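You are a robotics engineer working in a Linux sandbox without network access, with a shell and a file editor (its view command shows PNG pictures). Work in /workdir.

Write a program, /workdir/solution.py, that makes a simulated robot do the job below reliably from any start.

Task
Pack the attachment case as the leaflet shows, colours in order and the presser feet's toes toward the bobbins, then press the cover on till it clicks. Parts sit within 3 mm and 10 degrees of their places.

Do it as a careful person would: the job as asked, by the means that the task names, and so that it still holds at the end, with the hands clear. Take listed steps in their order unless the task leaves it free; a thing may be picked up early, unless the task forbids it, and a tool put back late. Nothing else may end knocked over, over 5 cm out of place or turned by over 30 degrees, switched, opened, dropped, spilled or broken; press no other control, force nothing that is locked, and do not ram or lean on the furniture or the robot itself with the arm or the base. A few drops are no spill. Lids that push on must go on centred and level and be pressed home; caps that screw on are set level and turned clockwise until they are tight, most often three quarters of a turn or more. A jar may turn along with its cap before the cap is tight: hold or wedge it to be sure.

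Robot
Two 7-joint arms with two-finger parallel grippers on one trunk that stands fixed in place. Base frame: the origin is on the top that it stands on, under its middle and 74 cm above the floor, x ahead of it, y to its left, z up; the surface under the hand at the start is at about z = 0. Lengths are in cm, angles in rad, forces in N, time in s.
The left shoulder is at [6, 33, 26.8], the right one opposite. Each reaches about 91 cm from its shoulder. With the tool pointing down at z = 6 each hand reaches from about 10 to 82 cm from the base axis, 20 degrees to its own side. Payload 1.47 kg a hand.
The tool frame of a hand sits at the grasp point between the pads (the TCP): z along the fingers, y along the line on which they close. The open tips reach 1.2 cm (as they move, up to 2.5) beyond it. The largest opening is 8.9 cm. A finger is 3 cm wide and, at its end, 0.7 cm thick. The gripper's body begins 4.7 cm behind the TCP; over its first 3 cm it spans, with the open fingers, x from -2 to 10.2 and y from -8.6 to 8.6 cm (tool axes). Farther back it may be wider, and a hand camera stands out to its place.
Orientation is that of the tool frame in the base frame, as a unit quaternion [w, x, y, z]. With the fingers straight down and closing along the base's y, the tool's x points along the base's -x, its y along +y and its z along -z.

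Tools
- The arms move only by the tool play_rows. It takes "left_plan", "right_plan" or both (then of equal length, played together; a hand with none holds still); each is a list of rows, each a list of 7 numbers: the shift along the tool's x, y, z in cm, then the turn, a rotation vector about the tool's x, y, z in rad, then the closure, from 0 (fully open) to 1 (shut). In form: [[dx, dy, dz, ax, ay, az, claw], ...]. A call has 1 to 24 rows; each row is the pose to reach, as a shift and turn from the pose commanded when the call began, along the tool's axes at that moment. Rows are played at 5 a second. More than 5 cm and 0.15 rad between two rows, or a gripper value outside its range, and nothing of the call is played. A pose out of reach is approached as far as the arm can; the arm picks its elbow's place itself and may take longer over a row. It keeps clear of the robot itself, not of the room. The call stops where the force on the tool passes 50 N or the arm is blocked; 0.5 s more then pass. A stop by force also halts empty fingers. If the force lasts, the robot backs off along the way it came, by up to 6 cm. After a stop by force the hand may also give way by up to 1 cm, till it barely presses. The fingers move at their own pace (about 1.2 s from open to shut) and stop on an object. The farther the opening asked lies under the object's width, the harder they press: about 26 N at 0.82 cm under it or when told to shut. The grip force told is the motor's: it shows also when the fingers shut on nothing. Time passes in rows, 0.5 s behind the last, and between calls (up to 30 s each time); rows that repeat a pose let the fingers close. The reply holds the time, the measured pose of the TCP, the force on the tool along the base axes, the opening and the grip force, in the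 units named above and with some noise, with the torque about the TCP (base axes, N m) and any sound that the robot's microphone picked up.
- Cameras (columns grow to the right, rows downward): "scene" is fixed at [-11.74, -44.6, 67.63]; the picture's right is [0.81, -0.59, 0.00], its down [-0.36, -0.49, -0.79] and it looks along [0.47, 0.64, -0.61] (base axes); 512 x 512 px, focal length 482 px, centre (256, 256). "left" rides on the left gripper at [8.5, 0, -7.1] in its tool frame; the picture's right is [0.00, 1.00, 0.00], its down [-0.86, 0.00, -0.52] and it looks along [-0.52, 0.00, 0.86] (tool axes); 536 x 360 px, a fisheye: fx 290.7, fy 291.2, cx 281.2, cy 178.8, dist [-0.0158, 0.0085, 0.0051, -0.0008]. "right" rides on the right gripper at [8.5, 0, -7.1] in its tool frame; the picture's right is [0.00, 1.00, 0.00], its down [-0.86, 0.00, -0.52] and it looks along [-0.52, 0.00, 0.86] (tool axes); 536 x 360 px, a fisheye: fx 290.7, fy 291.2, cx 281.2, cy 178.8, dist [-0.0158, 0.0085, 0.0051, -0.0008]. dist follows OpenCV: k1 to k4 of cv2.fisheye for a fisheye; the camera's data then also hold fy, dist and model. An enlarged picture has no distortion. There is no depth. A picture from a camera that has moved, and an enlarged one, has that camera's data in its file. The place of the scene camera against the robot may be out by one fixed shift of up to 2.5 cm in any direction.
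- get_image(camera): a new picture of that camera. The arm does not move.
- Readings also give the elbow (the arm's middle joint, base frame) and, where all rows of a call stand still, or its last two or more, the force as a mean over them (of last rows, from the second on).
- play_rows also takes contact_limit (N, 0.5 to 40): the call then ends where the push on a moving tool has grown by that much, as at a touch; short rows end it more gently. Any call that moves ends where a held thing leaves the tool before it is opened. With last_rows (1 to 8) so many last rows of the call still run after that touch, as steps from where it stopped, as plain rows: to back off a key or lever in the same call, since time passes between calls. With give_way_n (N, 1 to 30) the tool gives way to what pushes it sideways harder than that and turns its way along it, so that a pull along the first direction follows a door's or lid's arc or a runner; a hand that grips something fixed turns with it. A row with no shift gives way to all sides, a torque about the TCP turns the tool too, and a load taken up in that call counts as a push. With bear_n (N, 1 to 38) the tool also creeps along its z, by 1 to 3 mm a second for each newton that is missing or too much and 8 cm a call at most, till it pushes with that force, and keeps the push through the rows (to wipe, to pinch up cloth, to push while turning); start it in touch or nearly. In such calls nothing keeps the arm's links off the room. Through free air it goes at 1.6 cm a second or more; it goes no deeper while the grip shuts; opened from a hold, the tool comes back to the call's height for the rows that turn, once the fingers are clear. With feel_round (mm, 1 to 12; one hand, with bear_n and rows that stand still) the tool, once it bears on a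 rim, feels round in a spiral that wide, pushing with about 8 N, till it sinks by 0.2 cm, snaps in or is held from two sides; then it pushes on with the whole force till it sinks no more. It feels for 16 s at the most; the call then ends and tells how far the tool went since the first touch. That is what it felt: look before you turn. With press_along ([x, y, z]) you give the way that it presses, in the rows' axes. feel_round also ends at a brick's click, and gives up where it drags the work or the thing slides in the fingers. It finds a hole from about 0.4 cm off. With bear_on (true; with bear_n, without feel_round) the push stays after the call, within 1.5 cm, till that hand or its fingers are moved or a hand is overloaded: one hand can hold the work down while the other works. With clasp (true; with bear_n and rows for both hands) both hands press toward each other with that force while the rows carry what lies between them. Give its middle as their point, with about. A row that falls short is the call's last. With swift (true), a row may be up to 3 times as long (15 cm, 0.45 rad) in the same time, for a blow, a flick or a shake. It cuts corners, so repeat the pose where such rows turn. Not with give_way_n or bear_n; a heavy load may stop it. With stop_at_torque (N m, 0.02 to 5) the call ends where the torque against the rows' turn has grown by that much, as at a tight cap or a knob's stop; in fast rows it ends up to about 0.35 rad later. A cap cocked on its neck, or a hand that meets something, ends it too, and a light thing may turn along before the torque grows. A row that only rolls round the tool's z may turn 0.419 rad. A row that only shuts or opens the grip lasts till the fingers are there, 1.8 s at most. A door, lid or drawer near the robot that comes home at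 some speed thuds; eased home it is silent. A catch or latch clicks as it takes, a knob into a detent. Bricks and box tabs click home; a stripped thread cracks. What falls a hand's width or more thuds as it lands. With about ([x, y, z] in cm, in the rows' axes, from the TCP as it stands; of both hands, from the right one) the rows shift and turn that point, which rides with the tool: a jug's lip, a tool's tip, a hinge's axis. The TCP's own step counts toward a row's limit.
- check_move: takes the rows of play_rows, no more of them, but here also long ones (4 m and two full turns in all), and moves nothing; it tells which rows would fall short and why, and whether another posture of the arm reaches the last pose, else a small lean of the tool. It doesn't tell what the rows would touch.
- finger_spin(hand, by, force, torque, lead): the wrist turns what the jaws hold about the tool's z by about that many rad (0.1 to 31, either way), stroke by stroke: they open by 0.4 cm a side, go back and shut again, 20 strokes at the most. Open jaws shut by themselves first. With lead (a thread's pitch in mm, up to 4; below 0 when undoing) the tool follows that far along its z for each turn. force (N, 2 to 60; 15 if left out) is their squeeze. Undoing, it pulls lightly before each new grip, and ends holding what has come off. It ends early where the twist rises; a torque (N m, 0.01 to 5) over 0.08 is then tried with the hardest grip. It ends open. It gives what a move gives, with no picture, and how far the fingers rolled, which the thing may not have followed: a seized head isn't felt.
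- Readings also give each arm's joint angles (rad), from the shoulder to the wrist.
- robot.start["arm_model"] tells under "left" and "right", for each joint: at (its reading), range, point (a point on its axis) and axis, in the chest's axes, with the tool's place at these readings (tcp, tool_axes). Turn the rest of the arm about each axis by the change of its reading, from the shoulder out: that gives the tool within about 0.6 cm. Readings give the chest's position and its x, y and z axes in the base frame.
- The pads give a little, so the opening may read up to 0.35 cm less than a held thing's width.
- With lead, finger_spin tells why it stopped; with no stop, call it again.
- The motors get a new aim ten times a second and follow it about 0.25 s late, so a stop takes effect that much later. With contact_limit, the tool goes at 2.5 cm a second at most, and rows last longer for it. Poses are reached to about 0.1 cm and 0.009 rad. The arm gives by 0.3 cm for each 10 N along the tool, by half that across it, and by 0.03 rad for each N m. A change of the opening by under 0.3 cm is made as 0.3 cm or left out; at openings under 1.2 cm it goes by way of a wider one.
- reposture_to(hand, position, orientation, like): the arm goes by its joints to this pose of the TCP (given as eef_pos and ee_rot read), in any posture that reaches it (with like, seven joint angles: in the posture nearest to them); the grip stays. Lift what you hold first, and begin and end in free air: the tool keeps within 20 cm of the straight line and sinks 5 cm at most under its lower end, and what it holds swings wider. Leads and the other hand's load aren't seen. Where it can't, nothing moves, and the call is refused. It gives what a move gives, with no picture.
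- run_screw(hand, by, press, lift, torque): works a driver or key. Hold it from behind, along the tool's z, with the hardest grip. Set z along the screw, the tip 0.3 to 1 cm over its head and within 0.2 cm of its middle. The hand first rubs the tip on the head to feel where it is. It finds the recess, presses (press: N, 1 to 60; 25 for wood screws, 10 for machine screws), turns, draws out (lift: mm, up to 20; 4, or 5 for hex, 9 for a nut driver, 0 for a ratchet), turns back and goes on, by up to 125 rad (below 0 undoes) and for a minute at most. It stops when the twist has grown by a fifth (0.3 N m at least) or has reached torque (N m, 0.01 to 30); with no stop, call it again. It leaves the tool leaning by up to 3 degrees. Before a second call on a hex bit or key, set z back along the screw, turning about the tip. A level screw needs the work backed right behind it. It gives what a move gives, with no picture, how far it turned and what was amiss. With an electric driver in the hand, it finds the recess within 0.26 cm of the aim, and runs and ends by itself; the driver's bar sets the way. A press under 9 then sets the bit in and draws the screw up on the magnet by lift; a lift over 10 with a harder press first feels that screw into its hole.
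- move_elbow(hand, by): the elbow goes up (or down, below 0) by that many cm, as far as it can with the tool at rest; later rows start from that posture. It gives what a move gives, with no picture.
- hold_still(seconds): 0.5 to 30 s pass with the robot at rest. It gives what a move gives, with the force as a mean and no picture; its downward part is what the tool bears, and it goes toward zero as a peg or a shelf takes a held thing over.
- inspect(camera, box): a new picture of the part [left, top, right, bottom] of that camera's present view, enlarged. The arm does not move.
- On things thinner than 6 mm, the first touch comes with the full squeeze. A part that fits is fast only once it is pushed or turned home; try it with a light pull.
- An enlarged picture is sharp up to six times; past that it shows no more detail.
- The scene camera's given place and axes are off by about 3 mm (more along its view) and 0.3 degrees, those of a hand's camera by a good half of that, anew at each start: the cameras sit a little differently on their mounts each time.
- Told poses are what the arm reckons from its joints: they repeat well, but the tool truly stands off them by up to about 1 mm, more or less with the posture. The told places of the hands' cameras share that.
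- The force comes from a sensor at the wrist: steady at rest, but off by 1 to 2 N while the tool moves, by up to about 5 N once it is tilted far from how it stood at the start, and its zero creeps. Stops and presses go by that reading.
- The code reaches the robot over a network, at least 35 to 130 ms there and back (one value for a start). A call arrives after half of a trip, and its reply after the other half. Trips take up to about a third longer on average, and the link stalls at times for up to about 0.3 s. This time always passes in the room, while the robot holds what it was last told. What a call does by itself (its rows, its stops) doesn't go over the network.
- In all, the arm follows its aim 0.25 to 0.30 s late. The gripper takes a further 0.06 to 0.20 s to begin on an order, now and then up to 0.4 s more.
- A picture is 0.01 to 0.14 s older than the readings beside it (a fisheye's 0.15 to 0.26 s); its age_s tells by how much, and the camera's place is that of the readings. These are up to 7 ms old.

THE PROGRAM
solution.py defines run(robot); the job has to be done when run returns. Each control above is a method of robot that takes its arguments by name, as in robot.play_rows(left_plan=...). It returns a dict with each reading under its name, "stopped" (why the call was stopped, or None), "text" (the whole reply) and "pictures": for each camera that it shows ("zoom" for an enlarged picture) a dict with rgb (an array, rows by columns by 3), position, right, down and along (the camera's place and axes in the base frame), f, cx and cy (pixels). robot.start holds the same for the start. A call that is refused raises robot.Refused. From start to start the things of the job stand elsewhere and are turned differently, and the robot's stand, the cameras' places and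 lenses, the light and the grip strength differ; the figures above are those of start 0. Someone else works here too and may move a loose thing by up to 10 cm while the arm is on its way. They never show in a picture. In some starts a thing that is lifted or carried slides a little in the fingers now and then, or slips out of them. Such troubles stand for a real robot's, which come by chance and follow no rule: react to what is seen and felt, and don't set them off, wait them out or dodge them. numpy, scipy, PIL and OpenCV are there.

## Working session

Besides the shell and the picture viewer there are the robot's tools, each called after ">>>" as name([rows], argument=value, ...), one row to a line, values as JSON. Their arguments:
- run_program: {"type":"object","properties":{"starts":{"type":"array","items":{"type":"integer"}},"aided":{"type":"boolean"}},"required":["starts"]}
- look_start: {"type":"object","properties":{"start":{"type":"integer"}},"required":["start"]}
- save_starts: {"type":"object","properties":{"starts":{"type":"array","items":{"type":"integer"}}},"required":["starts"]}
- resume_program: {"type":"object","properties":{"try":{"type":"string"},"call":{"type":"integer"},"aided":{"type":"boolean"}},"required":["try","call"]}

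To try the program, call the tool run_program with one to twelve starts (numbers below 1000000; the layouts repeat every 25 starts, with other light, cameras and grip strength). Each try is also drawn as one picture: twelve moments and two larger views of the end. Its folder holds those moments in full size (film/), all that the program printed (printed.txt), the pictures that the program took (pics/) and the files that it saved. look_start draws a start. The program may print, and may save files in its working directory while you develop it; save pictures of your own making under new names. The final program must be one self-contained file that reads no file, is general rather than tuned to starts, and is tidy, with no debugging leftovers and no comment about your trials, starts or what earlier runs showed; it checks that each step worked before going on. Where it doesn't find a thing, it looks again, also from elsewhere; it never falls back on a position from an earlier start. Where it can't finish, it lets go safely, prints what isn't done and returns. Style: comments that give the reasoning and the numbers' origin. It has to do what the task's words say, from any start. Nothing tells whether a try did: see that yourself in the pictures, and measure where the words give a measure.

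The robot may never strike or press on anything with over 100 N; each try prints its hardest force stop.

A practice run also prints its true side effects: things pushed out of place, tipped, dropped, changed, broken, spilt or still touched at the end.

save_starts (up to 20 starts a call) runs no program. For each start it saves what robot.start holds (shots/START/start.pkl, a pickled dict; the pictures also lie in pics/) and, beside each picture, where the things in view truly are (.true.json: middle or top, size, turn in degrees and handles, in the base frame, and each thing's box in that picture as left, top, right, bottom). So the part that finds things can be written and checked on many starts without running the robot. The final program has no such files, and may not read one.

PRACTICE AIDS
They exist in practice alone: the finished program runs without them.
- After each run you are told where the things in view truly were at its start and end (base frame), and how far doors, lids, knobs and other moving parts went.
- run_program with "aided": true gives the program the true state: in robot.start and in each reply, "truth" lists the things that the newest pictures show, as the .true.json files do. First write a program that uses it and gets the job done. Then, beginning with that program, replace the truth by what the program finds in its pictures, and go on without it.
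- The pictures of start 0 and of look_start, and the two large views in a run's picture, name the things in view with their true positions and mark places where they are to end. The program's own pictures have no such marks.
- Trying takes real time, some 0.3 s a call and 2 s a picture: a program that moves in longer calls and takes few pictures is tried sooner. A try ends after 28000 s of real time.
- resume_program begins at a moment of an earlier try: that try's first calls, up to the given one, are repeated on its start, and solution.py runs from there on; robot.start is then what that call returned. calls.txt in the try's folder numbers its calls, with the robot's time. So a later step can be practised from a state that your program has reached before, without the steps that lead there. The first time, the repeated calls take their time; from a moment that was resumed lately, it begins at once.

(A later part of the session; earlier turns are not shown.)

```bash
cd /workdir && cat src/c_things.py src/d_arm.py
```

```text
# ----------------------------------------------------------------------------
# The things of the job. All sizes are measured from enlarged hand-camera views.
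# ----------------------------------------------------------------------------

FOAM_TOP, POCKET_FLOOR, PEG_TOP, BASE_TOP = 1.57, 1.22, 2.5, 1.0
POCKET_PLAY = 0.06  # between a part and each wall of its pocket


def bobbin_shape():
    shape = Shape(0.1)
    shape.lathe((1.043, 0, SHARP), (1.043, 0.9, SHARP))
    for z, face in ((0, -1), (0.9, 1)):
        shape.ring(0, 0, 0.31, z, (-1, 0), (0, face))
    return shape


def foot_shape(width, length):
    """A sole with a needle slot in its toe (toward -y) and a forked shank near its heel."""
    shape = Shape(0.1)
    y, slot, fork = length / 2 - 0.85, 0.105, 0.175
    shape.block(0, 0, width, length, 0, 0.4, 0.09)
    shape.rim(0, y, 0.8, 1.0, 2.4, EZ, 0.055)
    shape.posts(0, y, 0.8, 1.0, 0.4, 2.4, 0.055)
    shape.box(0, y, 0.8, 1.0, 0.4, 1.5)
    shape.rim(0, y, 0.8, 2 * fork, 1.5, EZ, shows=SHARP)
    for side in (-1, 1):
        shape.box(0, y + side * (0.5 + fork) / 2, 0.8, 0.5 - fork, 1.5, 2.4)
        shape.line((-0.4, y + side * fork, 2.4), (0.4, y + side * fork, 2.4), -side * EY, EZ, shows=SHARP)
        for other in (-1, 1):
            prong = (0.4 * other, y + side * fork)
            shape.line((*prong, 1.5), (*prong, 2.4), -side * EY, other * EX, shows=SHARP)
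            z = 0.2 + 0.2 * other
            shape.line((side * slot, -length / 2, z), (side * slot, -0.21, z), -side * EX, other * EZ, shows=SHARP)
    return shape


def bobbin_case_shape():
    shape = Shape(0.1)
    shape.lathe((1.15, 0.1, SHARP), (1.15, 1.06, OUTLINE), (0.95, 1.36, SHARP))
    shape.block(0, 0, 1.8, 0.5, 1.36, 1.48, 0.04)
    return shape


def pack_shape():
    shape = Shape(0.12)
    shape.block(0, 0, 4.8, 2.2, 0, 1.5, 0.07)
    return shape


def oil_shape():
    shape = Shape(0.12)
    shape.lathe((1.3, 0.1, SHARP), (1.3, 2.4, SHARP), (0.65, 3.0, INNER), (0.65, 3.6, OUTLINE), (0.2, 4.2, SHARP))
    return shape


def guide_shape():
    shape = Shape(0.1)
    shape.block(0, 0, 1.9, 3.4, 0, 0.57, 0.09)
    shape.block(0, 0, 1.2, 2.6, 0.57, 1.6, 0.11)
    return shape


def cover_shape():
    """Of the clear shell only the top's rim shows well, and it hides nothing."""
    shape = Shape(0.5)
    shape.rim(0, 0, 20.16, 13.85, 5.2, EZ, shows=SHARP)
    shape.step = 0.15
    shape.block(0, 0, 6.9, 1.58, 5.2, 7.0, 0.29)
    shape.rim(0, 0, 6.9, 1.58, 5.22, -EZ, 0.29)
    return shape


def leaflet_shape():
    """An A3 card that leans back by 27 degrees, from the middle of its foot; its prop ends 19.3 cm behind."""
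    shape = Shape(1.0)
    top, front = np.array([0, 13.5, 26.5]), unit(np.array([0, -26.5, 13.5]))
    for end, out in ((0 * top, -unit(top)), (top, unit(top))):
        shape.line(end - 21 * EX, end + 21 * EX, front, out, shows=SHARP)
    for side in (-1, 1):
        shape.line(side * 21 * EX, top + side * 21 * EX, front, side * EX, shows=SHARP)
    return shape


def leaflet_body():
    """The leaflet as a stair of boxes, 0.5 cm too large for the error of its pose."""
    shape = Shape(1.0)
    for z in np.arange(0, 27, 3):
        front = z * 13.5 / 26.5 - 0.5
        shape.box(0, (front + 19.8) / 2, 43, 19.8 - front, z, z + 3)
    return shape


def case_shape(parts):
    """The case with the edges of those seats that are still empty."""
    shape = Shape(0.5)
    shape.block(0, 0, 21, 14.6, 0, BASE_TOP, 0.12)
    shape.rim(0, 0, 19.6, 13.2, FOAM_TOP, EZ, shows=OUTLINE)
    shape.step = 0.25
    for part in parts:
        x, y, z = part.seat[:3, 3]
        # A pale floor shows against the dark foam: up to the near rim, and to the foot of the far wall.
        if part.packed:
            continue
        if z == FOAM_TOP:
            shape.ring(x, y, 0.157, PEG_TOP, (1, 1), (0, 1))
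        elif part.shape.solids[0][0] == "cone":
            radius = part.shape.solids[0][3] + POCKET_PLAY
            shape.ring(x, y, radius, FOAM_TOP, (-1, 0), (0, 1), OUTLINE)
            shape.ring(x, y, radius, POCKET_FLOOR, (-1, 0), (0, 1), INNER)
        else:
            size = 2 * (np.array(part.shape.solids[0][3:5]) + POCKET_PLAY)
            shape.rim(x, y, *size, FOAM_TOP, EZ, hole=True, shows=OUTLINE)
            shape.rim(x, y, *size, POCKET_FLOOR, EZ, hole=True, shows=INNER)
    return shape


class Part:
    """A thing to be put on the case.

    seat: its pose in the case's frame (x to the robot's right, y away from it).
    alike: the turn about z after which it looks the same; 0 if it is round.
    holds: (direction the jaws close in, width there), 'None' being any direction.
    pinch: the point between the fingertips, in its own frame.
    shown: how far toward the camera it is held from the fingers' middle, lest they hide it.
    """

    def __init__(self, name, shape, seat, alike, holds, pinch, hue=None, shown=0.0):
        self.name, self.shape, self.seat = name, shape, pose(seat)
        self.alike, self.holds, self.pinch, self.hue = alike, holds, np.array(pinch, float), hue
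        self.body, self.shown = shape, shown
        self.T, self.merit = None, 0.0
        self.packed = False

    @property
    def middle(self):
        return np.array([0, 0, self.shape.solids[-1][6] / 2])


def job_parts():
    """The parts in the leaflet's order, with the seats that it shows for them."""
    parts = []
    for i, (colour, hue) in enumerate((("red", 0), ("yellow", 50), ("green", 140), ("blue", 220))):
        parts.append(Part(colour + " bobbin", bobbin_shape(), (-7.5 + 3.6 * i, -4.5, FOAM_TOP), 0,
                          [(None, 2.1)], (0, 0, 0.2), hue))
    for name, x, size, hue in (("zip", -7.7, (1.1, 3.6), None), ("gliding", -4.1, (1.6, 3.0), None),
                               ("hemming", -0.5, (2.2, 2.5), 42)):
        parts.append(Part(name + " foot", foot_shape(*size), (x, -0.2, POCKET_FLOOR), 2 * PI,
                          [(PI / 2, 1.0), (0, 0.8)], (0, size[1] / 2 - 0.85, 0.9), hue, 0.8))
    for y in (-4.3, -0.3):
        parts.append(Part("bobbin case", bobbin_case_shape(), (7.4, y, POCKET_FLOOR), PI,
                          [(None, 2.3)], (0, 0, 0.5)))
    for colour, x, hue in (("orange", -6.4, 25), ("purple", -0.2, 280)):
        parts.append(Part(colour + " needle pack", pack_shape(), (x, 4.4, POCKET_FLOOR), PI,
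                          [(PI / 2, 2.2), (0, 4.8)], (0, 0, 0.55), hue))
    parts.append(Part("oil bottle", oil_shape(), (7.0, 4.0, POCKET_FLOOR), 0, [(None, 2.6)], (0, 0, 0.7), 50))
    parts.append(Part("seam guide", guide_shape(), (3.4, -0.2, POCKET_FLOOR), PI,
                      [(0, 1.2), (PI / 2, 2.6)], (0, 0, 0.75), None, 0.7))
    return parts


def job_cover():
    cover = Part("cover", cover_shape(), (0, 0, BASE_TOP), PI, [(PI / 2, 1.6), (0, 6.9)], (0, 0, 5.4), 220)
    cover.body = Shape(1)
    cover.body.box(0, 0, 20.4, 14, 0, 5.2)
    cover.body.box(0, 0, 6.9, 1.6, 5.2, 7.0)
    return cover


def job_case():
    case = Part("case", None, (0, 0, 0), 2 * PI, [], (0, 0, 0))
    case.body = Shape(1)
    case.body.box(0, 0, 21, 14.6, 0, FOAM_TOP)
    case.body.box(-2.1, -4.5, 11.4, 0.6, FOAM_TOP, PEG_TOP)
    return case


def tip_reach(gap):
    """How far the fingertips reach beyond the TCP: they swing on 5.5 cm links, 1.24 when open."""
    return 1.24 + np.sqrt(5.5 ** 2 - (gap / 2 - 0.9) ** 2) - 4.204


def gripper_shape(gap):
    """Fingertips, fingers, knuckles, body and camera in the tool frame."""
    shape, tip = Shape(1), tip_reach(gap)
    for side in (-1, 1):
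        for width, thick, z0, z1 in ((3, 0.75, tip - 1.25, tip), (3, 1.4, tip - 4, tip - 1.25), (3.4, 4.2, -4.7, tip - 4)):
            shape.box(0, side * (gap + thick) / 2, width, thick, z0, z1)
    shape.box(0, 0, 7, 10.4, -12, -4.7)
    return shape


# ----------------------------------------------------------------------------
# An arm with its hand and camera
# ----------------------------------------------------------------------------

OPEN = 8.9
# The hand camera in the tool frame, as described: it looks 31 degrees in toward the fingers.
MOUNT = pose((8.5, 0, -7.1), (0, -0.5428, 0)) @ pose(turn=(0, 0, PI / 2))
# Kept from the joints' stops (rad): at one the robot would swing its elbow out, except at the elbow's own.
OFF_STOPS = np.array([0.12, 0.12, 0.12, 0.06, 0.12, 0.12, 0.12])


class Mishap(Exception):
    """A step did not work out; the job looks again and goes on from what it then sees."""


def hand_pose(position, yaw, tilt=0.0):
    """Fingers down, the camera looking toward yaw; a tilt of 0.54 turns its view straight down."""
    return upright(*position, yaw) @ pose(turn=(0, PI + tilt, 0))


def heading(T):
    """The yaw of hand_pose: the line on which the jaws close stays about level."""
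    return np.arctan2(-T[0, 1], T[1, 1])


class Arm:
    def __init__(self, robot, name):
        self.robot, self.name = robot, name
        model, chest = robot.start["arm_model"][name], np.array(robot.start["chest position"])
        self.pivots, self.axes = np.array(model["point"]) + chest, np.array(model["axis"])
        self.zero, self.limits = np.array(model["at"]), np.array(model["range"]).T
        self.home = pose(model["tcp"] + chest)
        self.home[:3, :3] = Rotation.from_matrix(np.transpose(model["tool_axes"])).as_matrix()
        self.shoulder = self.pivots[0]
        self.side = np.sign(self.shoulder[1])
        self.mount, self.calibrated, self.parked = MOUNT, False, False
        self.asked = OPEN
        self.read(robot.start)

    def read(self, reply):
        w, x, y, z = reply[self.name + "_ee_rot"]
        self.T = pose(reply[self.name + "_eef_pos"], Rotation.from_quat([x, y, z, w]).as_rotvec())
        self.joints = np.array(reply[self.name + "_joint angles"])
        self.gap = reply[self.name + "_finger_gap"]
        self.force = np.array(reply[self.name + "_contact_force"])
        self.stopped = reply["stopped"]
        self.heard = str(reply.get("heard") or "")
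        self.time = reply["time"]  # DBG
        if self.stopped or self.heard: log(self.name, "STOP", self.stopped, "HEARD", self.heard, "at", self.T[:3, 3].round(2), "gap", self.gap, "F", self.force)  # DBG

    def chain(self, joints):
        """The tool's pose and the joints' pivots and axes at these joint angles."""
        R, shift = np.eye(3), np.zeros(3)
        pivots, axes = np.empty((7, 3)), np.empty((7, 3))
        for i, angle in enumerate(joints - self.zero):
            pivots[i], axes[i] = R @ self.pivots[i] + shift, R @ self.axes[i]
            R = R @ cv2.Rodrigues(self.axes[i] * angle)[0]
            shift = pivots[i] - R @ self.pivots[i]
        T = pose(shift)
        T[:3, :3] = R
        return T @ self.home, pivots, axes

    def solve(self, joints, goal, caution=1.0):
        """The joint angles at a nearby goal, or None. Like the robot, it moves the joints least."""
        for _ in range(8):
            T, pivots, axes = self.chain(joints)
            # 30 cm, about a link's length, weigh as much as one rad.
            error = np.r_[(goal - T)[:3, 3] / 30, cv2.Rodrigues(goal[:3, :3] @ T[:3, :3].T)[0].ravel()]
            if norm(error) < 0.003:
                spare = np.ptp(self.limits, axis=0) / 2 - abs(joints - self.limits.mean(0))
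                return joints if (spare > OFF_STOPS * caution).all() else None
            J = np.vstack([np.cross(axes, T[:3, 3] - pivots).T / 30, axes.T])
            joints = joints + J.T @ np.linalg.solve(J @ J.T + 1e-4 * np.eye(6), error)
        return None

    def links(self, joints):
        """Middles of balls that, 7 cm in radius, take in the arm from shoulder to flange."""
        _, pivots, axes = self.chain(joints)
        bend = pivots[4] + axes[4] * (axes[4] @ (pivots[3] - pivots[4]))
        knots = (pivots[1], pivots[2], pivots[3], bend, pivots[4], pivots[6])
        return np.vstack([np.linspace(a, b, n) for a, b, n in zip(knots, knots[1:], (5, 2, 2, 7, 3))])

    def bearing(self, T):
        return np.arctan2(T[1, 3] - self.shoulder[1], T[0, 3] - self.shoulder[0])

    def twist(self, T):
        """About the last joint's angle: 0 with the camera on the far side, at its stop near pi."""
        return wrap(heading(T) - self.bearing(T) - PI)

    def rows(self, start, poses):
        closure = float(np.clip(1 - self.asked / OPEN, 0, 1))
        rows, last = [], np.zeros(3)
        for T in poses:
            step = inverse(start) @ T
            turn = turn_of(step)
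            # Past half a circle the vector would flip, and the robot would turn the other way round.
            last = min(turn, turn - 2 * PI * unit(turn), key=lambda v: norm(v - last))
            rows.append([*map(float, (*step[:3, 3], *last)), closure])
        return {self.name + "_plan": rows}

    def play(self, poses, **options):
        """Runs through the poses, a row each; returns why it was stopped, or None."""
        # 20 rows a call keep a call's turn under half a circle.
        for first in range(0, len(poses), 20):
            lead_in = between(self.T, poses[first], 4.9, 0.145)
            if len(lead_in) > 2:
                raise Mishap("the arm fell short of its way")
            self.read(self.robot.play_rows(**self.rows(self.T, lead_in + poses[first + 1:first + 20]), **options))
            if self.stopped:
                return self.stopped
        return None

    def follow(self, poses):
        """A move through free air; a row at rest at its end lets the arm settle."""
        if self.play(poses + poses[-1:]):
            raise Mishap("the move was stopped: " + self.stopped)
        if norm((self.T - poses[-1])[:3, 3]) > 0.6:
            raise Mishap("the arm fell short of its goal")

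    def land(self, goal):
        """Arrives within 0.2 mm. The robot ignores a last 1 mm or 0.009 rad, so the last row is longer."""
        near = shifted(goal, 0.3 * EZ) @ pose(turn=(0, 0, 0.025))
        self.follow(between(self.T, near, 1.5) + [goal, goal])

    def set_gap(self, gap):
        self.asked = min(gap, OPEN)
        self.play([self.T] * 3)

    def would_follow(self, *legs):
        """Asks the robot, which knows its reach and its own body best; it takes 24 rows."""
        picks = [leg[i] for leg in legs for i in np.unique(np.linspace(0, len(leg) - 1, 11).astype(int))]
        reply = self.robot.check_move(**self.rows(self.T, picks))
        if "every row is in reach" not in reply["text"]: log("check", reply["text"][:400])  # DBG
        return "fall short" not in reply["text"]

    def view(self, picture):
        # The told camera pose is off by more than the tool's pose with the mount behind it.
        view = View(picture, self.T @ self.mount, [(gripper_shape(self.gap), self.T)])
        keep(self, view)  # DBG
        return view

    def look(self):
        return self.view(self.robot.get_image(camera=self.name)["pictures"][self.name])

    def zoom(self, point, radius):
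        """An enlarged picture of a ball round a point, as far as the camera has it in view."""
        whole = View(self.robot.start["pictures"][self.name], self.T @ self.mount)
        middle, half = whole.pixels(point), radius * whole.scale_at(point)
        size = np.array(whole.image.shape[1::-1]) - 1
        middle = np.clip(middle, 4, size - 4)
        box = np.r_[np.maximum(middle - half, 0), np.minimum(middle + half, size)]
        return self.view(self.robot.inspect(camera=self.name, box=[int(v) for v in box])["pictures"]["zoom"])
```

```bash
cd /workdir && cat src/e_room.py src/f_find.py
```

```text
# ----------------------------------------------------------------------------
# The room, and ways through it
# ----------------------------------------------------------------------------

LINK = 8.5  # kept free round the arm's middle line: 7 cm of housing and 1.5 to spare
ROW = 2.5  # cm a row in transit, which is 12 cm a second
CELL, CORNER, CELLS = 0.5, np.array([-20, -110]), (240, 440)  # the grid of all maps; x runs down the rows


def cell_of(points):
    index = np.rint((points[..., :2] - CORNER) / CELL).astype(int)
    return np.clip(index[..., 0], 0, CELLS[0] - 1), np.clip(index[..., 1], 0, CELLS[1] - 1)


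def cell_points(z):
    rows, columns = np.indices(CELLS)
    return np.dstack([rows * CELL + CORNER[0], columns * CELL + CORNER[1], np.full(CELLS, z)])


def disc(radius):
    n = round(radius / CELL)
    return (np.hypot(*np.mgrid[-n:n + 1, -n:n + 1]) < n + 0.5).astype(np.uint8)


def stand_shape():
    """The robot's own fixed parts: the mast with its plate, and the arms' columns."""
    shape = Shape(1)
    shape.cone(0, 0, 4.9, 4.9, 0, 7)
    shape.box(-3, 0, 18.6, 5, 0, 9.3)
    shape.box(-5, 0, 14.6, 5, 9.3, 60)
    for y in (-33, 33):
        shape.cone(6, y, 6.4, 6.4, 0, 18)
        shape.cone(6, y, 9.5, 9.5, 18, 34)
    return shape


@lru_cache(maxsize=None)
def hand_points(gap, step):
    """Points on the hand, at most step apart on its fingers."""
    bulk = Shape(1)
    bulk.box(7, 0, 7, 8, -10.5, -5.7)
    bulk.cone(0, 0, 7, 7, -18, -13)
    fingers = gripper_shape(gap).skin(step)
    coarse = gripper_shape(gap).skin(1.4)
    return np.vstack([fingers[fingers[:, 2] > -2], coarse[coarse[:, 2] <= -2], bulk.skin(1.4)])


class Room:
    def __init__(self, arms, things):
        self.arms, self.things = arms, things
        self.fixtures = [(stand_shape(), np.eye(4))]
        # Walls may stand just beyond what the arms now take up, until table is seen farther out.
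        taken = np.vstack([self.balls(arm) for arm in arms])
        self.low, self.high = taken[:, :2].min(0) - LINK, taken[:, :2].max(0) + LINK
        self.low[0] = -np.inf

    @staticmethod
    def balls(arm, joints=None):
        joints = arm.joints if joints is None else joints
        return np.vstack([arm.links(joints), apply(arm.chain(joints)[0], [(3, 0, -8), (0, 0, -3)])])

    def bodies(self, but):
        return self.fixtures + [(t.body, t.T) for t in self.things if t.T is not None and t not in but]

    def widen(self, chart):
        """Moves the walls out to the table's visible edge, less 3 cm of green glow on their feet."""
        table = chart.main_table()[:, :2]
        if len(table):
            self.low, self.high = np.minimum(self.low, table.min(0) + 3), np.maximum(self.high, table.max(0) - 3)

    def other(self, arm):
        return next(a for a in self.arms if a is not arm)

    def heights(self, but, margin):
        """A map of the highest thing within margin of each cell."""
        heights = np.zeros(CELLS, np.float32)
        solids = [apply(T, corners) for shape, T in self.bodies(but) for corners in shape.corners()]
        for solid in sorted(solids, key=lambda points: points[:, 2].max()):
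            hull = cv2.convexHull(np.stack(cell_of(solid)[::-1], 1).astype(np.int32))
            cv2.fillConvexPoly(heights, hull, float(solid[:, 2].max()))
        return cv2.dilate(heights, disc(margin))

    def clearance(self, points, but):
        """Least distance of the points from the bodies and the walls, up to 2 cm."""
        least = min(2.0, (points[:, :2] - self.low).min(), (self.high - points[:, :2]).min())
        for shape, T in self.bodies(but):
            local, (low, high) = apply(inverse(T), points), shape.bounds
            near = local[((local > low - 2) & (local < high + 2)).all(1)]
            least = shape.distance(near).min(initial=least)
        return least

    def rollout(self, arm, joints, poses):
        """The joint angles after the poses; None if the arm can't follow or would come near something."""
        other = self.balls(self.other(arm))
        before = self.balls(arm, joints)
        balls = []
        for T in poses:
            joints = arm.solve(joints, T)
            if joints is None:
                return None
            balls.append(self.balls(arm, joints))

        def room_left(b):
            links = b[..., :-2, :]
            gaps = [(links[..., :2] - self.low).min(), (self.high - links[..., :2]).min(),
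                    norm(b[..., None, :] - other).min() - 7]
            return np.array(gaps + [shape.distance(apply(inverse(T), links)).min() for shape, T in self.fixtures[1:]])

        # Where the arm is closer than that to begin with, it only must not close in further.
        return joints if (room_left(np.array(balls)) >= np.minimum(room_left(before) - 0.1, LINK)).all() else None

    def route(self, arm, start, joints, goal, points, floor, but=()):
        """The poses of a way from start to goal and the joint angles at its end, or None.

        The hand's and its load's points stay above floor, and 1 cm above what they
        pass over; of the bowed ways and timings of the wrist's turn the lowest wins.
        """
        heights = np.maximum(self.heights(but, 1.5) + 1.0, floor)
        ways = []
        for bow in (0, 7, -7, 15, -15, 26, -26):
            for turning in ((0, 1), (0, 0.35), (0.65, 1), (0.35, 0.65)):
                poses = level_way(arm, start, joints, goal, bow, turning)
                placed = points @ poses[:, :3, :3].transpose(0, 2, 1) + poses[:, None, :3, 3]
                if (placed[..., :2] < self.low + 1).any() or (placed[..., :2] > self.high - 1).any():
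                    continue
                lift = np.maximum((heights[cell_of(placed)] - placed[..., 2]).max(1), 0)
                # The arm lags by a row or two and cuts corners, so it rises that much sooner.
                lift = maximum_filter1d(lift, 5, mode="nearest")
                poses[:, 2, 3] += lift
                ways.append((len(poses) + 0.15 * lift.sum() + lift.max(), poses))
            if ways and min(cost - len(poses) for cost, poses in ways) < 6:
                break
        for cost, poses in sorted(ways, key=lambda way: way[0])[:10]:
            knots = [start, *poses, goal]
            # The map knows no overhangs, so the way down to the goal is checked against the bodies.
            if any(self.clearance(apply(T, points), but) < 0.2 for T in between(poses[-1], goal, 3)):
                continue
            legs = [between(a, b, 1.4 * ROW, 0.14) for a, b in zip(knots, knots[1:]) if abs(a - b).max() > 0.002]
            poses = sum(legs, []) or [goal]
            end = self.rollout(arm, joints, poses)
            if end is not None:
                return poses, end
        return None


def level_way(arm, start, joints, goal, bow, turning):
    """Poses a row apart on a line bowed sideways by bow; the wrist turns in the given part of it."""
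    t = np.linspace(0, 1, 41)
    a, b = start[:3, 3], goal[:3, 3]
    # A hand that only turns on the spot bows toward or away from the robot.
    aside = unit(np.cross(EZ, b - a + 0.5 * EY))
    points = a + np.outer(t, b - a) + bow * np.outer(np.sin(PI * t), aside)
    # The last joint tells which way round the wrist stands; it can't pass through pi.
    first = arm.side * joints[6] + wrap(arm.twist(start) - arm.side * joints[6])
    turned = np.interp(t, turning, (0, 1))
    bearing = np.unwrap(np.arctan2(*(points - arm.shoulder)[:, 1::-1].T))
    yaw = bearing + PI + first + turned * (arm.twist(goal) - first)
    leans = [turn_of(inverse(hand_pose(a, heading(T))) @ T) for T in (start, goal)]
    lean = leans[0] + np.outer(turned, leans[1] - leans[0])
    turn = np.hypot(np.diff(yaw), norm(np.diff(lean, axis=0)))
    rows = np.r_[0, np.cumsum(np.maximum(norm(np.diff(points, axis=0)) / ROW, turn / 0.13) + 1e-6)]
    at = np.linspace(0, rows[-1], int(rows[-1]) + 2)
    samples = np.array([np.interp(at, rows, column) for column in np.c_[points, yaw, lean].T]).T
    return np.array([hand_pose(s[:3], s[3]) @ pose(turn=s[4:]) for s in samples])


def travel(room, arm, goal, floor=8.5):
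    """Takes an empty hand to goal if there is a way; its tips stay above floor, over all that is loose."""
    way = room.route(arm, arm.T, arm.joints, goal, hand_points(round(arm.asked, 1), 1.0), floor)
    if way is None or not arm.would_follow(way[0]):
        return False
    arm.parked = False
    arm.follow(way[0])
    return True


# ----------------------------------------------------------------------------
# Finding things on the table
# ----------------------------------------------------------------------------

def tints(rgb):
    """Greenness, blueness and brightness as logarithms, so that shade changes only the last."""
    r, g, b = np.moveaxis(np.log(np.asarray(rgb, np.float32) + 3), -1, 0)
    return np.stack([g - (r + b) / 2, b - r, (r + g + b) / 3], -1)


def blurred(image, cm):
    return cv2.GaussianBlur(image.astype(np.float32), (0, 0), cm / CELL)


def opened(mask, radius):
    return cv2.morphologyEx(mask.astype(np.uint8), cv2.MORPH_OPEN, disc(radius)) > 0


class Chart:
    """A picture laid out on the grid, as if all it shows were at height z."""

    def __init__(self, view, z=0.0):
        self.view, self.points = view, cell_points(z)
        uv, ray = view.pixels(self.points), self.points - view.eye
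        # Beyond 63 degrees from the vertical, things hide each other and smear out.
        self.seen = view.inside(uv, 3) & (norm(ray[..., :2]) < -2 * ray[..., 2])
        self.seen[self.seen] = view.sees(self.points[self.seen])
        self.tint = tints(cv2.remap(view.smooth, *np.moveaxis(uv.astype(np.float32), -1, 0), cv2.INTER_LINEAR))
        # The table is the commonest green: 0.06 to 0.13 of greenness, by light and camera.
        soft = blurred(self.tint, 0.6)
        greenish = soft[self.seen & (abs(soft[..., 0] - 0.11) < 0.07)]
        self.green = np.median(greenish, 0) if len(greenish) > 50 else np.array([0.1, 0, 4.5])
        self.table = self.seen & (norm((soft - self.green) / (0.04, 0.09, 0.7)) < 1)

    def specks(self):
        """Where something of a part's size lies on the table."""
        bare = opened(self.table, 1.0)
        for _ in range(2):
            weight = blurred(bare, 2.0)
            around = blurred(self.tint * bare[..., None], 2.0) / (weight[..., None] + 1e-6)
            # These spreads are some three times the grain's and the soft shadows'.
            odd = norm((self.tint - around) / (0.05, 0.08, 0.17))
            bare &= odd < 1
        foreign = (odd > 1) | (weight < 0.02) | ~self.seen
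        # What holds a disc of 6 cm is too large for a part.
        large = cv2.dilate(opened(cv2.morphologyEx(foreign.astype(np.uint8), cv2.MORPH_CLOSE, disc(0.5)), 3.0).astype(np.uint8), disc(0.5)) > 0
        strength = blurred(np.clip(odd - 0.6, 0, 1.5) * ~large, 0.7)
        peaks = (strength == cv2.dilate(strength, disc(2.5))) & (strength > 0.3) & (weight > 0.25)
        return self.points[peaks][np.argsort(-strength[peaks])]

    def main_table(self):
        """The points of the largest stretch of bare table."""
        count, labels = cv2.connectedComponents(opened(self.table, 2.0).astype(np.uint8))
        sizes = np.bincount(labels[labels > 0], minlength=2)
        return self.points[labels == sizes[1:].argmax() + 1]


def match(evidence, weights, size, yaws):
    """Best (score, pose) for each yaw of a pattern of weights(x, y) on a map; a full match scores 1."""
    n = round(size / CELL)
    x, y = np.mgrid[-n:n + 1, -n:n + 1] * CELL
    found = []
    for yaw in yaws:
        c, s = np.cos(yaw), np.sin(yaw)
        pattern = weights(c * x + s * y, c * y - s * x).astype(np.float32)
        score = cv2.filter2D(evidence.astype(np.float32), -1, pattern / abs(pattern).sum(), borderType=cv2.BORDER_CONSTANT)
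        i, j = np.unravel_index(score.argmax(), CELLS)
        found.append((score[i, j], upright(*CORNER + np.array([i, j]) * CELL, 0, yaw)))
    return sorted(found, key=lambda pair: -pair[0])


def within(x, y, width, length):
    return (abs(x) < width / 2) & (abs(y) < length / 2)


def spot_case(view, parts):
    """Score and rough pose of the case: dark foam on lighter table, broken by its seats."""
    def weights(x, y):
        local = np.dstack([x, y, np.full_like(x, 1.8)])
        seats = np.any([p.shape.distance(apply(inverse(p.seat), local)) < 0 for p in parts if p.seat[2, 3] < FOAM_TOP], 0)
        return 2.0 * within(x, y, 21, 14.6) - within(x, y, 24, 17.6) - 2.0 * seats

    chart = Chart(view, FOAM_TOP)
    dark = np.clip((chart.green[2] - 0.35 - chart.tint[..., 2]) / 0.2, -1, 1) * chart.seen
    return match(dark, weights, 15, np.arange(72) * PI / 36)[0]


def spot_cover(view):
    """Score and rough pose of the cover: a bar 0.6 bluer than the table, amid a shell 0.1 bluer."""
    def weights(x, y):
        return 6.0 * within(x, y, 7, 1.6) - (within(x, y, 12, 9) & ~within(x, y, 9, 4))

    chart = Chart(view, 6.5)
    _, blue, bright = np.moveaxis(blurred(chart.tint - chart.green, 0.3), -1, 0)
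    evidence = 1.0 * (blue > 0.3) - ((abs(blue - 0.11) < 0.07) & (bright > -0.4))
    return match(evidence * chart.seen, weights, 8, np.arange(24) * PI / 24)[0]


def spot_leaflets(charts, low, high):
    """Poses of the leaflets that stand between low and high, from where their faces meet the table."""
    def weights(x, y):
        return (1.0 * within(x, y - 1.25, 42, 2) - within(x, y + 1.25, 42, 2)
                - 4.0 * within(abs(x) - 23, y - 1.25, 3, 2))

    paper = [c.seen & ~c.table & (c.tint[..., 2] > c.green[2] - 0.25) for c in charts]
    evidence = sum(1.0 * p - c.table for p, c in zip(paper, charts)) / np.maximum(sum(c.seen for c in charts), 1)
    # Walls are as pale as paper.
    evidence *= ((charts[0].points[..., :2] > low) & (charts[0].points[..., :2] < high)).all(-1)
    poses = []
    for _ in range(2):
        score, T = match(evidence, weights, 26, np.arange(144) * PI / 72)[0]
        log("leaflet", score, T[:2, 3], np.degrees(yaw_of(T)))  # DBG
        if score < 0.65:
            break
        for reach in (1.5, 0.6):
            for chart in charts:
                T = fit(leaflet_shape(), T, chart.view, (0.5, 0.3, 0.01, 1e-4, 1e-4, 0.01), reach)
        log("leaflet fit", T[:2, 3], np.degrees(yaw_of(T)))  # DBG
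        poses.append(T)
        evidence[norm(cell_points(0) - T[:3, 3]) < 24] = 0
    return poses


def silhouette(shape, T, view, grow=0.0):
    """The pixels that a posed shape covers, grown by so many cm."""
    mask = np.zeros(view.image.shape[:2], np.uint8)
    for corners in shape.corners():
        cv2.fillConvexPoly(mask, cv2.convexHull(np.rint(view.pixels(apply(T, corners))).astype(np.int32)), 1)
    if grow:
        return cv2.distanceTransform(1 - mask, cv2.DIST_L2, 3) <= grow * view.scale_at(T[:3, 3])
    return mask > 0


def hued(view, hue):
    """The pixels within 20 degrees of a hue; for None, those of bare metal or black."""
    h, saturation, value = cv2.split(cv2.cvtColor(view.smooth / 255, cv2.COLOR_RGB2HSV))
    # Table and metal stay under 0.2 of saturation, the coloured parts over 0.3; black is too grainy to tell.
    coloured = (saturation > 0.25) & (value > 0.12)
    return ~coloured if hue is None else coloured & (abs((h - hue + 180) % 360 - 180) < 20)


def merit(part, T, view):
    """How well a picture shows a part at T: the support of its edges, if it has the right colour."""
    covered = silhouette(part.shape, T, view)
    share = hued(view, part.hue)[covered].mean() if covered.any() else 0
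    return support(part.shape, T, view) * min(1, share / (0.85 if part.hue is None else 0.15)) ** 2


def locate(part, view, near, span, yaws=None):
    """Merit and pose of a part that stands on the table within span of near."""
    if yaws is None:
        yaws = np.arange(0, max(part.alike, 0.1) - 0.01, PI / 12)
    best = (0.0, None)
    for _, rough in scan(part.shape, [upright(*near[:2], 0, yaw) for yaw in yaws], view, span, 0.14)[:3]:
        turns = np.linspace(-0.15, 0.15, 7) if part.alike else [0]
        for _, T in scan(part.shape, [rough @ pose(turn=turn * EZ) for turn in turns], view, 0.25, 0.05)[:1]:
            T = fit(part.shape, T, view, (0.1, 0.1, 0.02, 0.002, 0.002, 0.1 if part.alike else 0.002), 0.06)
            best = max(best, (merit(part, T, view), T), key=lambda pair: pair[0])
    return best


def refine(shape, rough, view, span, turn):
    """Support and pose of a large flat thing that is within span (cm) and turn (rad) of rough."""
    poses = [rough @ pose(turn=angle * EZ) for angle in np.linspace(-turn, turn, 2 * round(turn / 0.03) + 1)]
    fits = [fit(shape, T, view, (0.5, 0.5, 0.4, 0.01, 0.01, 0.03), 0.25)
            for T in [rough] + [T for _, T in scan(shape, poses, view, span, 0.15)[:2]]]
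    return max(((support(shape, T, view), T) for T in fits), key=lambda pair: pair[0])
```

```bash
cd /workdir && cat src/g_scout.py src/h_plan.py
```

```text
# ----------------------------------------------------------------------------
# Keeping track of where everything is
# ----------------------------------------------------------------------------

HIGH = 36.0  # a TCP this high clears the 26.5 cm of a leaflet, wherever that stands
SURE, LIKELY = 0.6, 0.36  # merits: wrong shapes stay under the first, and few right ones under the second


class Scout:
    def __init__(self, arms):
        self.arms = arms
        self.parts, self.cover, self.case = job_parts(), job_cover(), job_case()
        self.room = Room(arms, [self.case, self.cover, *self.parts])
        self.charts = []

    def missing(self, least):
        return [thing for thing in self.room.things if thing.T is None or thing.merit < least]

    def lose(self, thing):
        thing.T, thing.merit = None, 0.0

    def set_case(self, T):
        self.case.T, self.case.merit = T, 1.0
        for thing in self.room.things:
            if thing.packed:
                thing.T = T @ thing.seat

    def lookouts(self, near):
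        """(arm, pose) pairs to look from: over near, if given, then over all the table in reach."""
        for arm in self.arms:
            if near is not None:
                for twist in (0, 1.5, -1.5):
                    yaw = arm.bearing(pose(near)) + PI + twist
                    yield arm, hand_pose((near[0], near[1], HIGH - 8), yaw, 0.4)
        if not self.charts:
            # The first looks only turn the wrist: the walls are not known yet.
            for arm in self.arms:
                yield arm, hand_pose((*arm.T[:2, 3], HIGH), PI, 0.2)
        # With a tilt of 0.3 the picture spans about 1 m by 60 cm round the hand; three turns fill the circle.
        for x, y in ((34, 23), (44, 4), (24, 8), (50, 24), (32, 46)):
            for arm in self.arms[::-1]:
                for yaw in (PI, PI / 2, -PI / 2):
                    yield arm, hand_pose((x, arm.side * y, HIGH), yaw, 0.3)

    def survey(self, near=None):
        """Looks from one place after another until nothing is missing."""
        first, lookouts, zoomed, looks = not self.charts, list(self.lookouts(near)), [], 0
        # Four looks at first, so that leaflets and walls are seen from both sides.
        while self.missing(SURE if looks < 7 else LIKELY) or (first and looks < 4):
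            done = next((i for i, (arm, T) in enumerate(lookouts) if travel(self.room, arm, T, 30 if first else 8.5)), None)
            if done is None:
                break
            self.take_in(lookouts.pop(done)[0], zoomed)
            looks += 1
        if first:
            self.room.fixtures += [(leaflet_body(), T) for T in spot_leaflets(self.charts, self.room.low, self.room.high)]
        for thing in self.missing(LIKELY):
            self.lose(thing)
        log("survey", looks, self.room.low, self.room.high, *["\n   %s %.2f %s" % (t.name, t.merit, None if t.T is None else (t.T[:3, 3].round(2), round(np.degrees(yaw_of(t.T))))) for t in self.room.things])  # DBG

    def take_in(self, arm, zoomed):
        """Finds what is missing in one picture, with an enlarged one of each find."""
        tag("survey")  # DBG
        view = arm.look()
        self.charts.append(Chart(view))
        self.room.widen(self.charts[-1])
        if self.case.T is None:
            self.find_case(arm, view)
        if self.cover.T is None:
            score, rough = spot_cover(view)
            if score > 0.6:
                self.cover.T = rough
                if not self.see_cover(arm, 1.2):
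                    self.lose(self.cover)
        for speck in Chart(view, 0.8).specks():
            wanted = [part for part in self.missing(SURE) if part in self.parts]
            known = [t.T[:2, 3] for t in self.parts if t.T is not None and t not in wanted]
            tried = sum(norm(speck - point) < 2.5 for point in zoomed)
            if wanted and tried < 3 and self.in_play(speck) and all(norm(speck[:2] - xy) > 2.6 for xy in known):
                zoomed.append(speck)
                self.identify(arm, speck, wanted)

    def in_play(self, point):
        """The job's parts lie within an arm's length of the case; the winder's bobbins, farther off, don't."""
        if self.case.T is None or norm(point - self.case.T[:3, 3]) > 65:
            return False
        return self.cover.T is None or self.cover.body.distance(apply(inverse(self.cover.T), point)) > 0.5

    def identify(self, arm, speck, wanted):
        tag(("speck", speck))  # DBG
        view = arm.zoom(speck, 4.5)
        around = norm(np.indices(view.image.shape[1::-1]).T - view.pixels(speck)) < 1.5 * view.scale_at(speck)
        # Of two parts with one name, the one that is less sure gets the find.
        kinds = {part.name: part for part in sorted(self.parts, key=lambda p: -p.merit)}.values()
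        finds = [(*locate(part, view, speck, 2.0), part) for part in kinds if hued(view, part.hue)[around].mean() > 0.1]
        log("speck", speck, *["%s %.2f" % (f[2].name, f[0]) for f in finds])  # DBG
        score, T, part = max(finds, key=lambda find: find[0], default=(0, None, None))
        rivals = [p for p in wanted if T is not None and p.T is not None and norm((p.T - T)[:2, 3]) < 2]
        if part in wanted and score > max(p.merit for p in [part, *rivals]):
            for rival in rivals:
                self.lose(rival)
            part.T, part.merit = T, score

    def find_case(self, arm, view):
        """Whether the case shows anywhere in a whole picture."""
        score, rough = spot_case(view, self.parts)
        log("spot case", score, rough[:2, 3])  # DBG
        return score > 0.5 and self.room.clearance(apply(rough, [(0, 0, 3)]), self.room.things) > 1 and \
            self.fit_case(arm.zoom(rough[:3, 3], 14), rough) is not None

    def fit_case(self, view, rough):
        """The case's pose from a picture of it, or None if it isn't within about 1 cm of rough."""
        view.screens += [(part.body, rough @ part.seat) for part in self.parts if part.packed]
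        score, T = refine(case_shape(self.parts), upright(*rough[:2, 3], 0, yaw_of(rough)), view, 1.2, 0.06)
        log("case fit", view.n, "%.2f" % score, T[:3, 3], turn_of(T @ pose(turn=PI / 2 * EZ)))  # DBG
        if score < 0.55:
            return None
        self.set_case(T)
        return T

    def see_cover(self, arm, span):
        """Whether the cover is within span of where it is taken to be; if so, its pose is made exact."""
        tag("cover")  # DBG
        score, T = refine(self.cover.shape, self.cover.T, arm.zoom(apply(self.cover.T, 5 * EZ), 14), span, 0.12)
        log("cover fit", "%.2f" % score, T[:3, 3], turn_of(T))  # DBG
        if score > 0.5:
            self.cover.T, self.cover.merit = T, score
        return score > 0.5

    def calibrate(self, arm):
        """Finds how the camera sits on its mount: seen from all round, the case must stay in one place."""
        tag("cal")  # DBG
        sights = []
        way = -np.sign(arm.twist(arm.T))
        for twist, tilt, distance in ((-2.0, 0.5, 26), (-1.0, 0.1, 22), (0, 0.5, 20), (1.0, 0.1, 28), (2.0, 0.4, 23)):
            T = hand_pose((0, 0, 0), arm.bearing(self.case.T) + PI + way * twist, tilt)
            T = shifted(T, apply(self.case.T, EZ) - apply(T @ MOUNT, distance * EZ))
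            if travel(self.room, arm, T):
                before, view = self.case.T, arm.zoom(apply(self.case.T, EZ), 13)
                if self.fit_case(view, before) is None:
                    self.lose(self.case)
                    raise Mishap("the case is not where it was")
                sights.append((arm.T, inverse(view.camera) @ self.case.T))
        arm.calibrated = True
        if len(sights) >= 2:
            arm.mount, T = solve_mount(sights)
            self.set_case(T)


def solve_mount(sights):
    """The mount and the case's pose that suit all (tool pose, case in the camera's frame) pairs."""
    def errors(x):
        # Spreads: the mount's as described, the table's height, and one sight's scatter.
        terms = [x[:3] / 0.4, x[3:6] / 0.004, x[8:9] / 0.05]
        for tool, seen in sights:
            off = inverse(upright(*x[6:])) @ tool @ MOUNT @ pose(x[:3], x[3:6]) @ seen
            terms += [off[:3, 3] / 0.025, turn_of(off) / 0.0025]
        return np.concatenate(terms)

    case = sights[-1][0] @ MOUNT @ sights[-1][1]
    result = least_squares(errors, [0] * 6 + [*case[:2, 3], 0, yaw_of(case)], loss="soft_l1")
    x = result.x
    log("mount", len(sights), x, result.fun[7:].reshape(-1, 6).std(0))  # DBG
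    return MOUNT @ pose(x[:3], x[3:6]), upright(*x[6:])


# ----------------------------------------------------------------------------
# Choosing an arm, a grip and a way
# ----------------------------------------------------------------------------

SPARE, LOOSE = 1.4, 0.6  # by how much the jaws are wider than a part when they take it, and when they let go
HOVER = 4.5  # the hand looks from this far back before it takes something

Grip = namedtuple("Grip", "tool width cost")  # tool: its pose in the part's frame
Plan = namedtuple("Plan", "arm part grip goal")


def backed(T, cm):
    return T @ pose((0, 0, -cm))


def grips_on(part, tilts):
    for rank, (direction, width) in enumerate(part.holds):
        for yaw in np.arange(12) * PI / 6 if direction is None else (direction - PI / 2, direction + PI / 2):
            for tilt in tilts:
                # Tilted, the 3 cm wide fingers hold the part 0.5 cm from their lower corner.
                off = -np.sign(tilt) if tilt else part.shown
                pinch = part.pinch + 0.5 * abs(np.sin(tilt)) * EZ
                tool = hand_pose(pinch, yaw, tilt) @ pose((-off, 0, -tip_reach(width)))
                yield Grip(tool, width, 3 * rank + 8 * abs(tilt))


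def load_points(part, grip):
    """Points on the hand and what it holds, in the tool frame."""
    return np.vstack([hand_points(grip.width, 1.0), apply(inverse(grip.tool), part.body.skin(0.8))])


def lifted(tool):
    """Where a carry starts and ends: 1.2 cm back, and farther if the hand leans to get under something."""
    return backed(tool, 1.2 + 6 * (PI - lean_of(tool)))


class Planner:
    def __init__(self, scout):
        self.scout, self.room = scout, scout.room

    def crowding(self, tool, gap, but):
        """A cost for little room round the hand on its way in; infinite under 1.5 mm."""
        points = hand_points(round(gap, 1), 0.4)
        free = min(self.room.clearance(apply(backed(tool, cm), points), but) for cm in (0, HOVER / 2, HOVER))
        return np.inf if free < 0.15 else 6 * max(1.2 - free, 0) ** 2

    @staticmethod
    def strain(arm, tool):
        """A cost for a wrist near its stop and an arm near its limits, 17 and 71 cm from shoulder to wrist."""
        twist, reach = abs(arm.twist(tool)), norm(apply(tool, -24.7 * EZ) - arm.shoulder)
        if twist > 2.9 or not 17 < reach < 71:
            return np.inf
        return 4 * max(twist - 2, 0) ** 2 + 0.3 * max(26 - reach, reach - 60, 0)

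    def options(self, part, goals, tilts, beside):
        """Per arm, the (cost, plan) pairs that are sound at both ends, the best first."""
        options = {arm: [] for arm in self.room.arms}
        for grip in grips_on(part, tilts):
            take = part.T @ grip.tool
            cost = grip.cost + self.crowding(take, grip.width + SPARE, [part, *beside])
            for goal in goals if cost < np.inf else ():
                give = goal @ grip.tool
                costs = {arm: self.strain(arm, take) + self.strain(arm, give) + 0.5 * abs(arm.twist(take) - arm.twist(give))
                         + 0.3 * abs(arm.twist(take) - arm.twist(arm.T)) + 2 * arm.parked for arm in options}
                if min(costs.values()) < np.inf:
                    total = cost + self.crowding(give, grip.width + LOOSE, [part, self.scout.case])
                    for arm in options:
                        if total + costs[arm] < np.inf:
                            options[arm].append((total + costs[arm], Plan(arm, part, grip, goal)))
        return [sorted(pairs, key=lambda pair: pair[0]) for pairs in options.values() if pairs]

    def over(self, plan):
        """Where the carry ends: a seat is looked at from above what is packed round it."""
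        give = plan.goal @ plan.grip.tool
        if plan.goal[2, 3] < BASE_TOP / 2:
            return lifted(give)
        return shifted(give, (5.5 if plan.part is self.scout.cover else 3.0) * EZ)

    def carry(self, plan, start, joints):
        return self.room.route(plan.arm, start, joints, self.over(plan), load_points(plan.part, plan.grip), 0, [plan.part])

    def approach(self, plan):
        """The way to the part, provided that the arm can do all the rest of the plan from there; else None."""
        arm, take = plan.arm, plan.part.T @ plan.grip.tool
        points = hand_points(round(plan.grip.width + SPARE, 1), 1.0)
        there = self.room.route(arm, arm.T, arm.joints, backed(take, HOVER), points, 8.5, [plan.part])
        if there is None:
            return None
        joints = self.room.rollout(arm, there[1], [take, lifted(take)])
        onward = None if joints is None else self.carry(plan, lifted(take), joints)
        give = plan.goal @ plan.grip.tool
        if onward is None or self.room.rollout(arm, onward[1], [give]) is None:
            return None
        return there[0] if arm.would_follow(there[0], [take], onward[0], [give]) else None

    def choose(self, part, goals, tilts, beside=()):
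        """The best plan that holds up, with the way to its start; None if there is none."""
        for options in sorted(self.options(part, goals, tilts, beside), key=lambda pairs: pairs[0][0]):
            arm = options[0][1].arm
            self.park(self.room.other(arm))
            if not arm.calibrated:
                arm.parked = False
                self.scout.calibrate(arm)
            failed = []
            for cost, plan in options:
                # What failed with a grip twice is likely the grip's fault.
                if sum(grip is plan.grip for grip in failed) < 2 and len(failed) < 24:
                    way = self.approach(plan)
                    log("option", arm.name, part.name, "cost %.1f" % cost, "w", plan.grip.width, "lean %.2f" % (PI - lean_of(plan.grip.tool)), "twists %.2f %.2f" % (arm.twist(part.T @ plan.grip.tool), arm.twist(plan.goal @ plan.grip.tool)), way and len(way))  # DBG
                    if way:
                        return plan, way
                    failed.append(plan.grip)
        return None

    def park(self, arm):
        """Out of the other arm's way: high up, and as far to its own side as the walls allow."""
        for bearing in () if arm.parked else arm.side * np.array([1.0, 0.6, 0.2, -0.1, -0.4]):
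            position = arm.shoulder + (40 * np.cos(bearing), 40 * np.sin(bearing), HIGH - arm.shoulder[2])
            if travel(self.room, arm, hand_pose(position, bearing + PI)):
                arm.parked = True
                log("parked", arm.name, bearing, arm.joints)  # DBG
                return

    def free_places(self, part):
        """Poses on bare table, where both arms reach, with the most room round them."""
        points = cell_points(0)
        space = CELL * cv2.distanceTransform((self.room.heights([part], 0) == 0).astype(np.uint8), cv2.DIST_L2, 5)
        # The hand needs more room by tall things than by parts.
        tall = CELL * cv2.distanceTransform((self.room.heights([part], 0) < 6).astype(np.uint8), cv2.DIST_L2, 5)
        reach = np.array([norm(points[..., :2] - arm.shoulder[:2]) for arm in self.room.arms])
        size = norm(part.body.bounds[1][:2])
        worth = np.minimum(np.minimum(space - size, 5), tall - 9) - 0.03 * norm(points - part.T[:3, 3])
        worth[(reach.max(0) > 62) | (reach.min(0) < 26) | (points[..., 0] < 18)] = -np.inf
        places = []
        for _ in range(3):
            best = points[np.unravel_index(worth.argmax(), CELLS)]
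            worth[norm(points - best) < 5] = -np.inf
            places += [upright(*best, yaw) for yaw in np.arange(6) * PI / 3]
        return places
```

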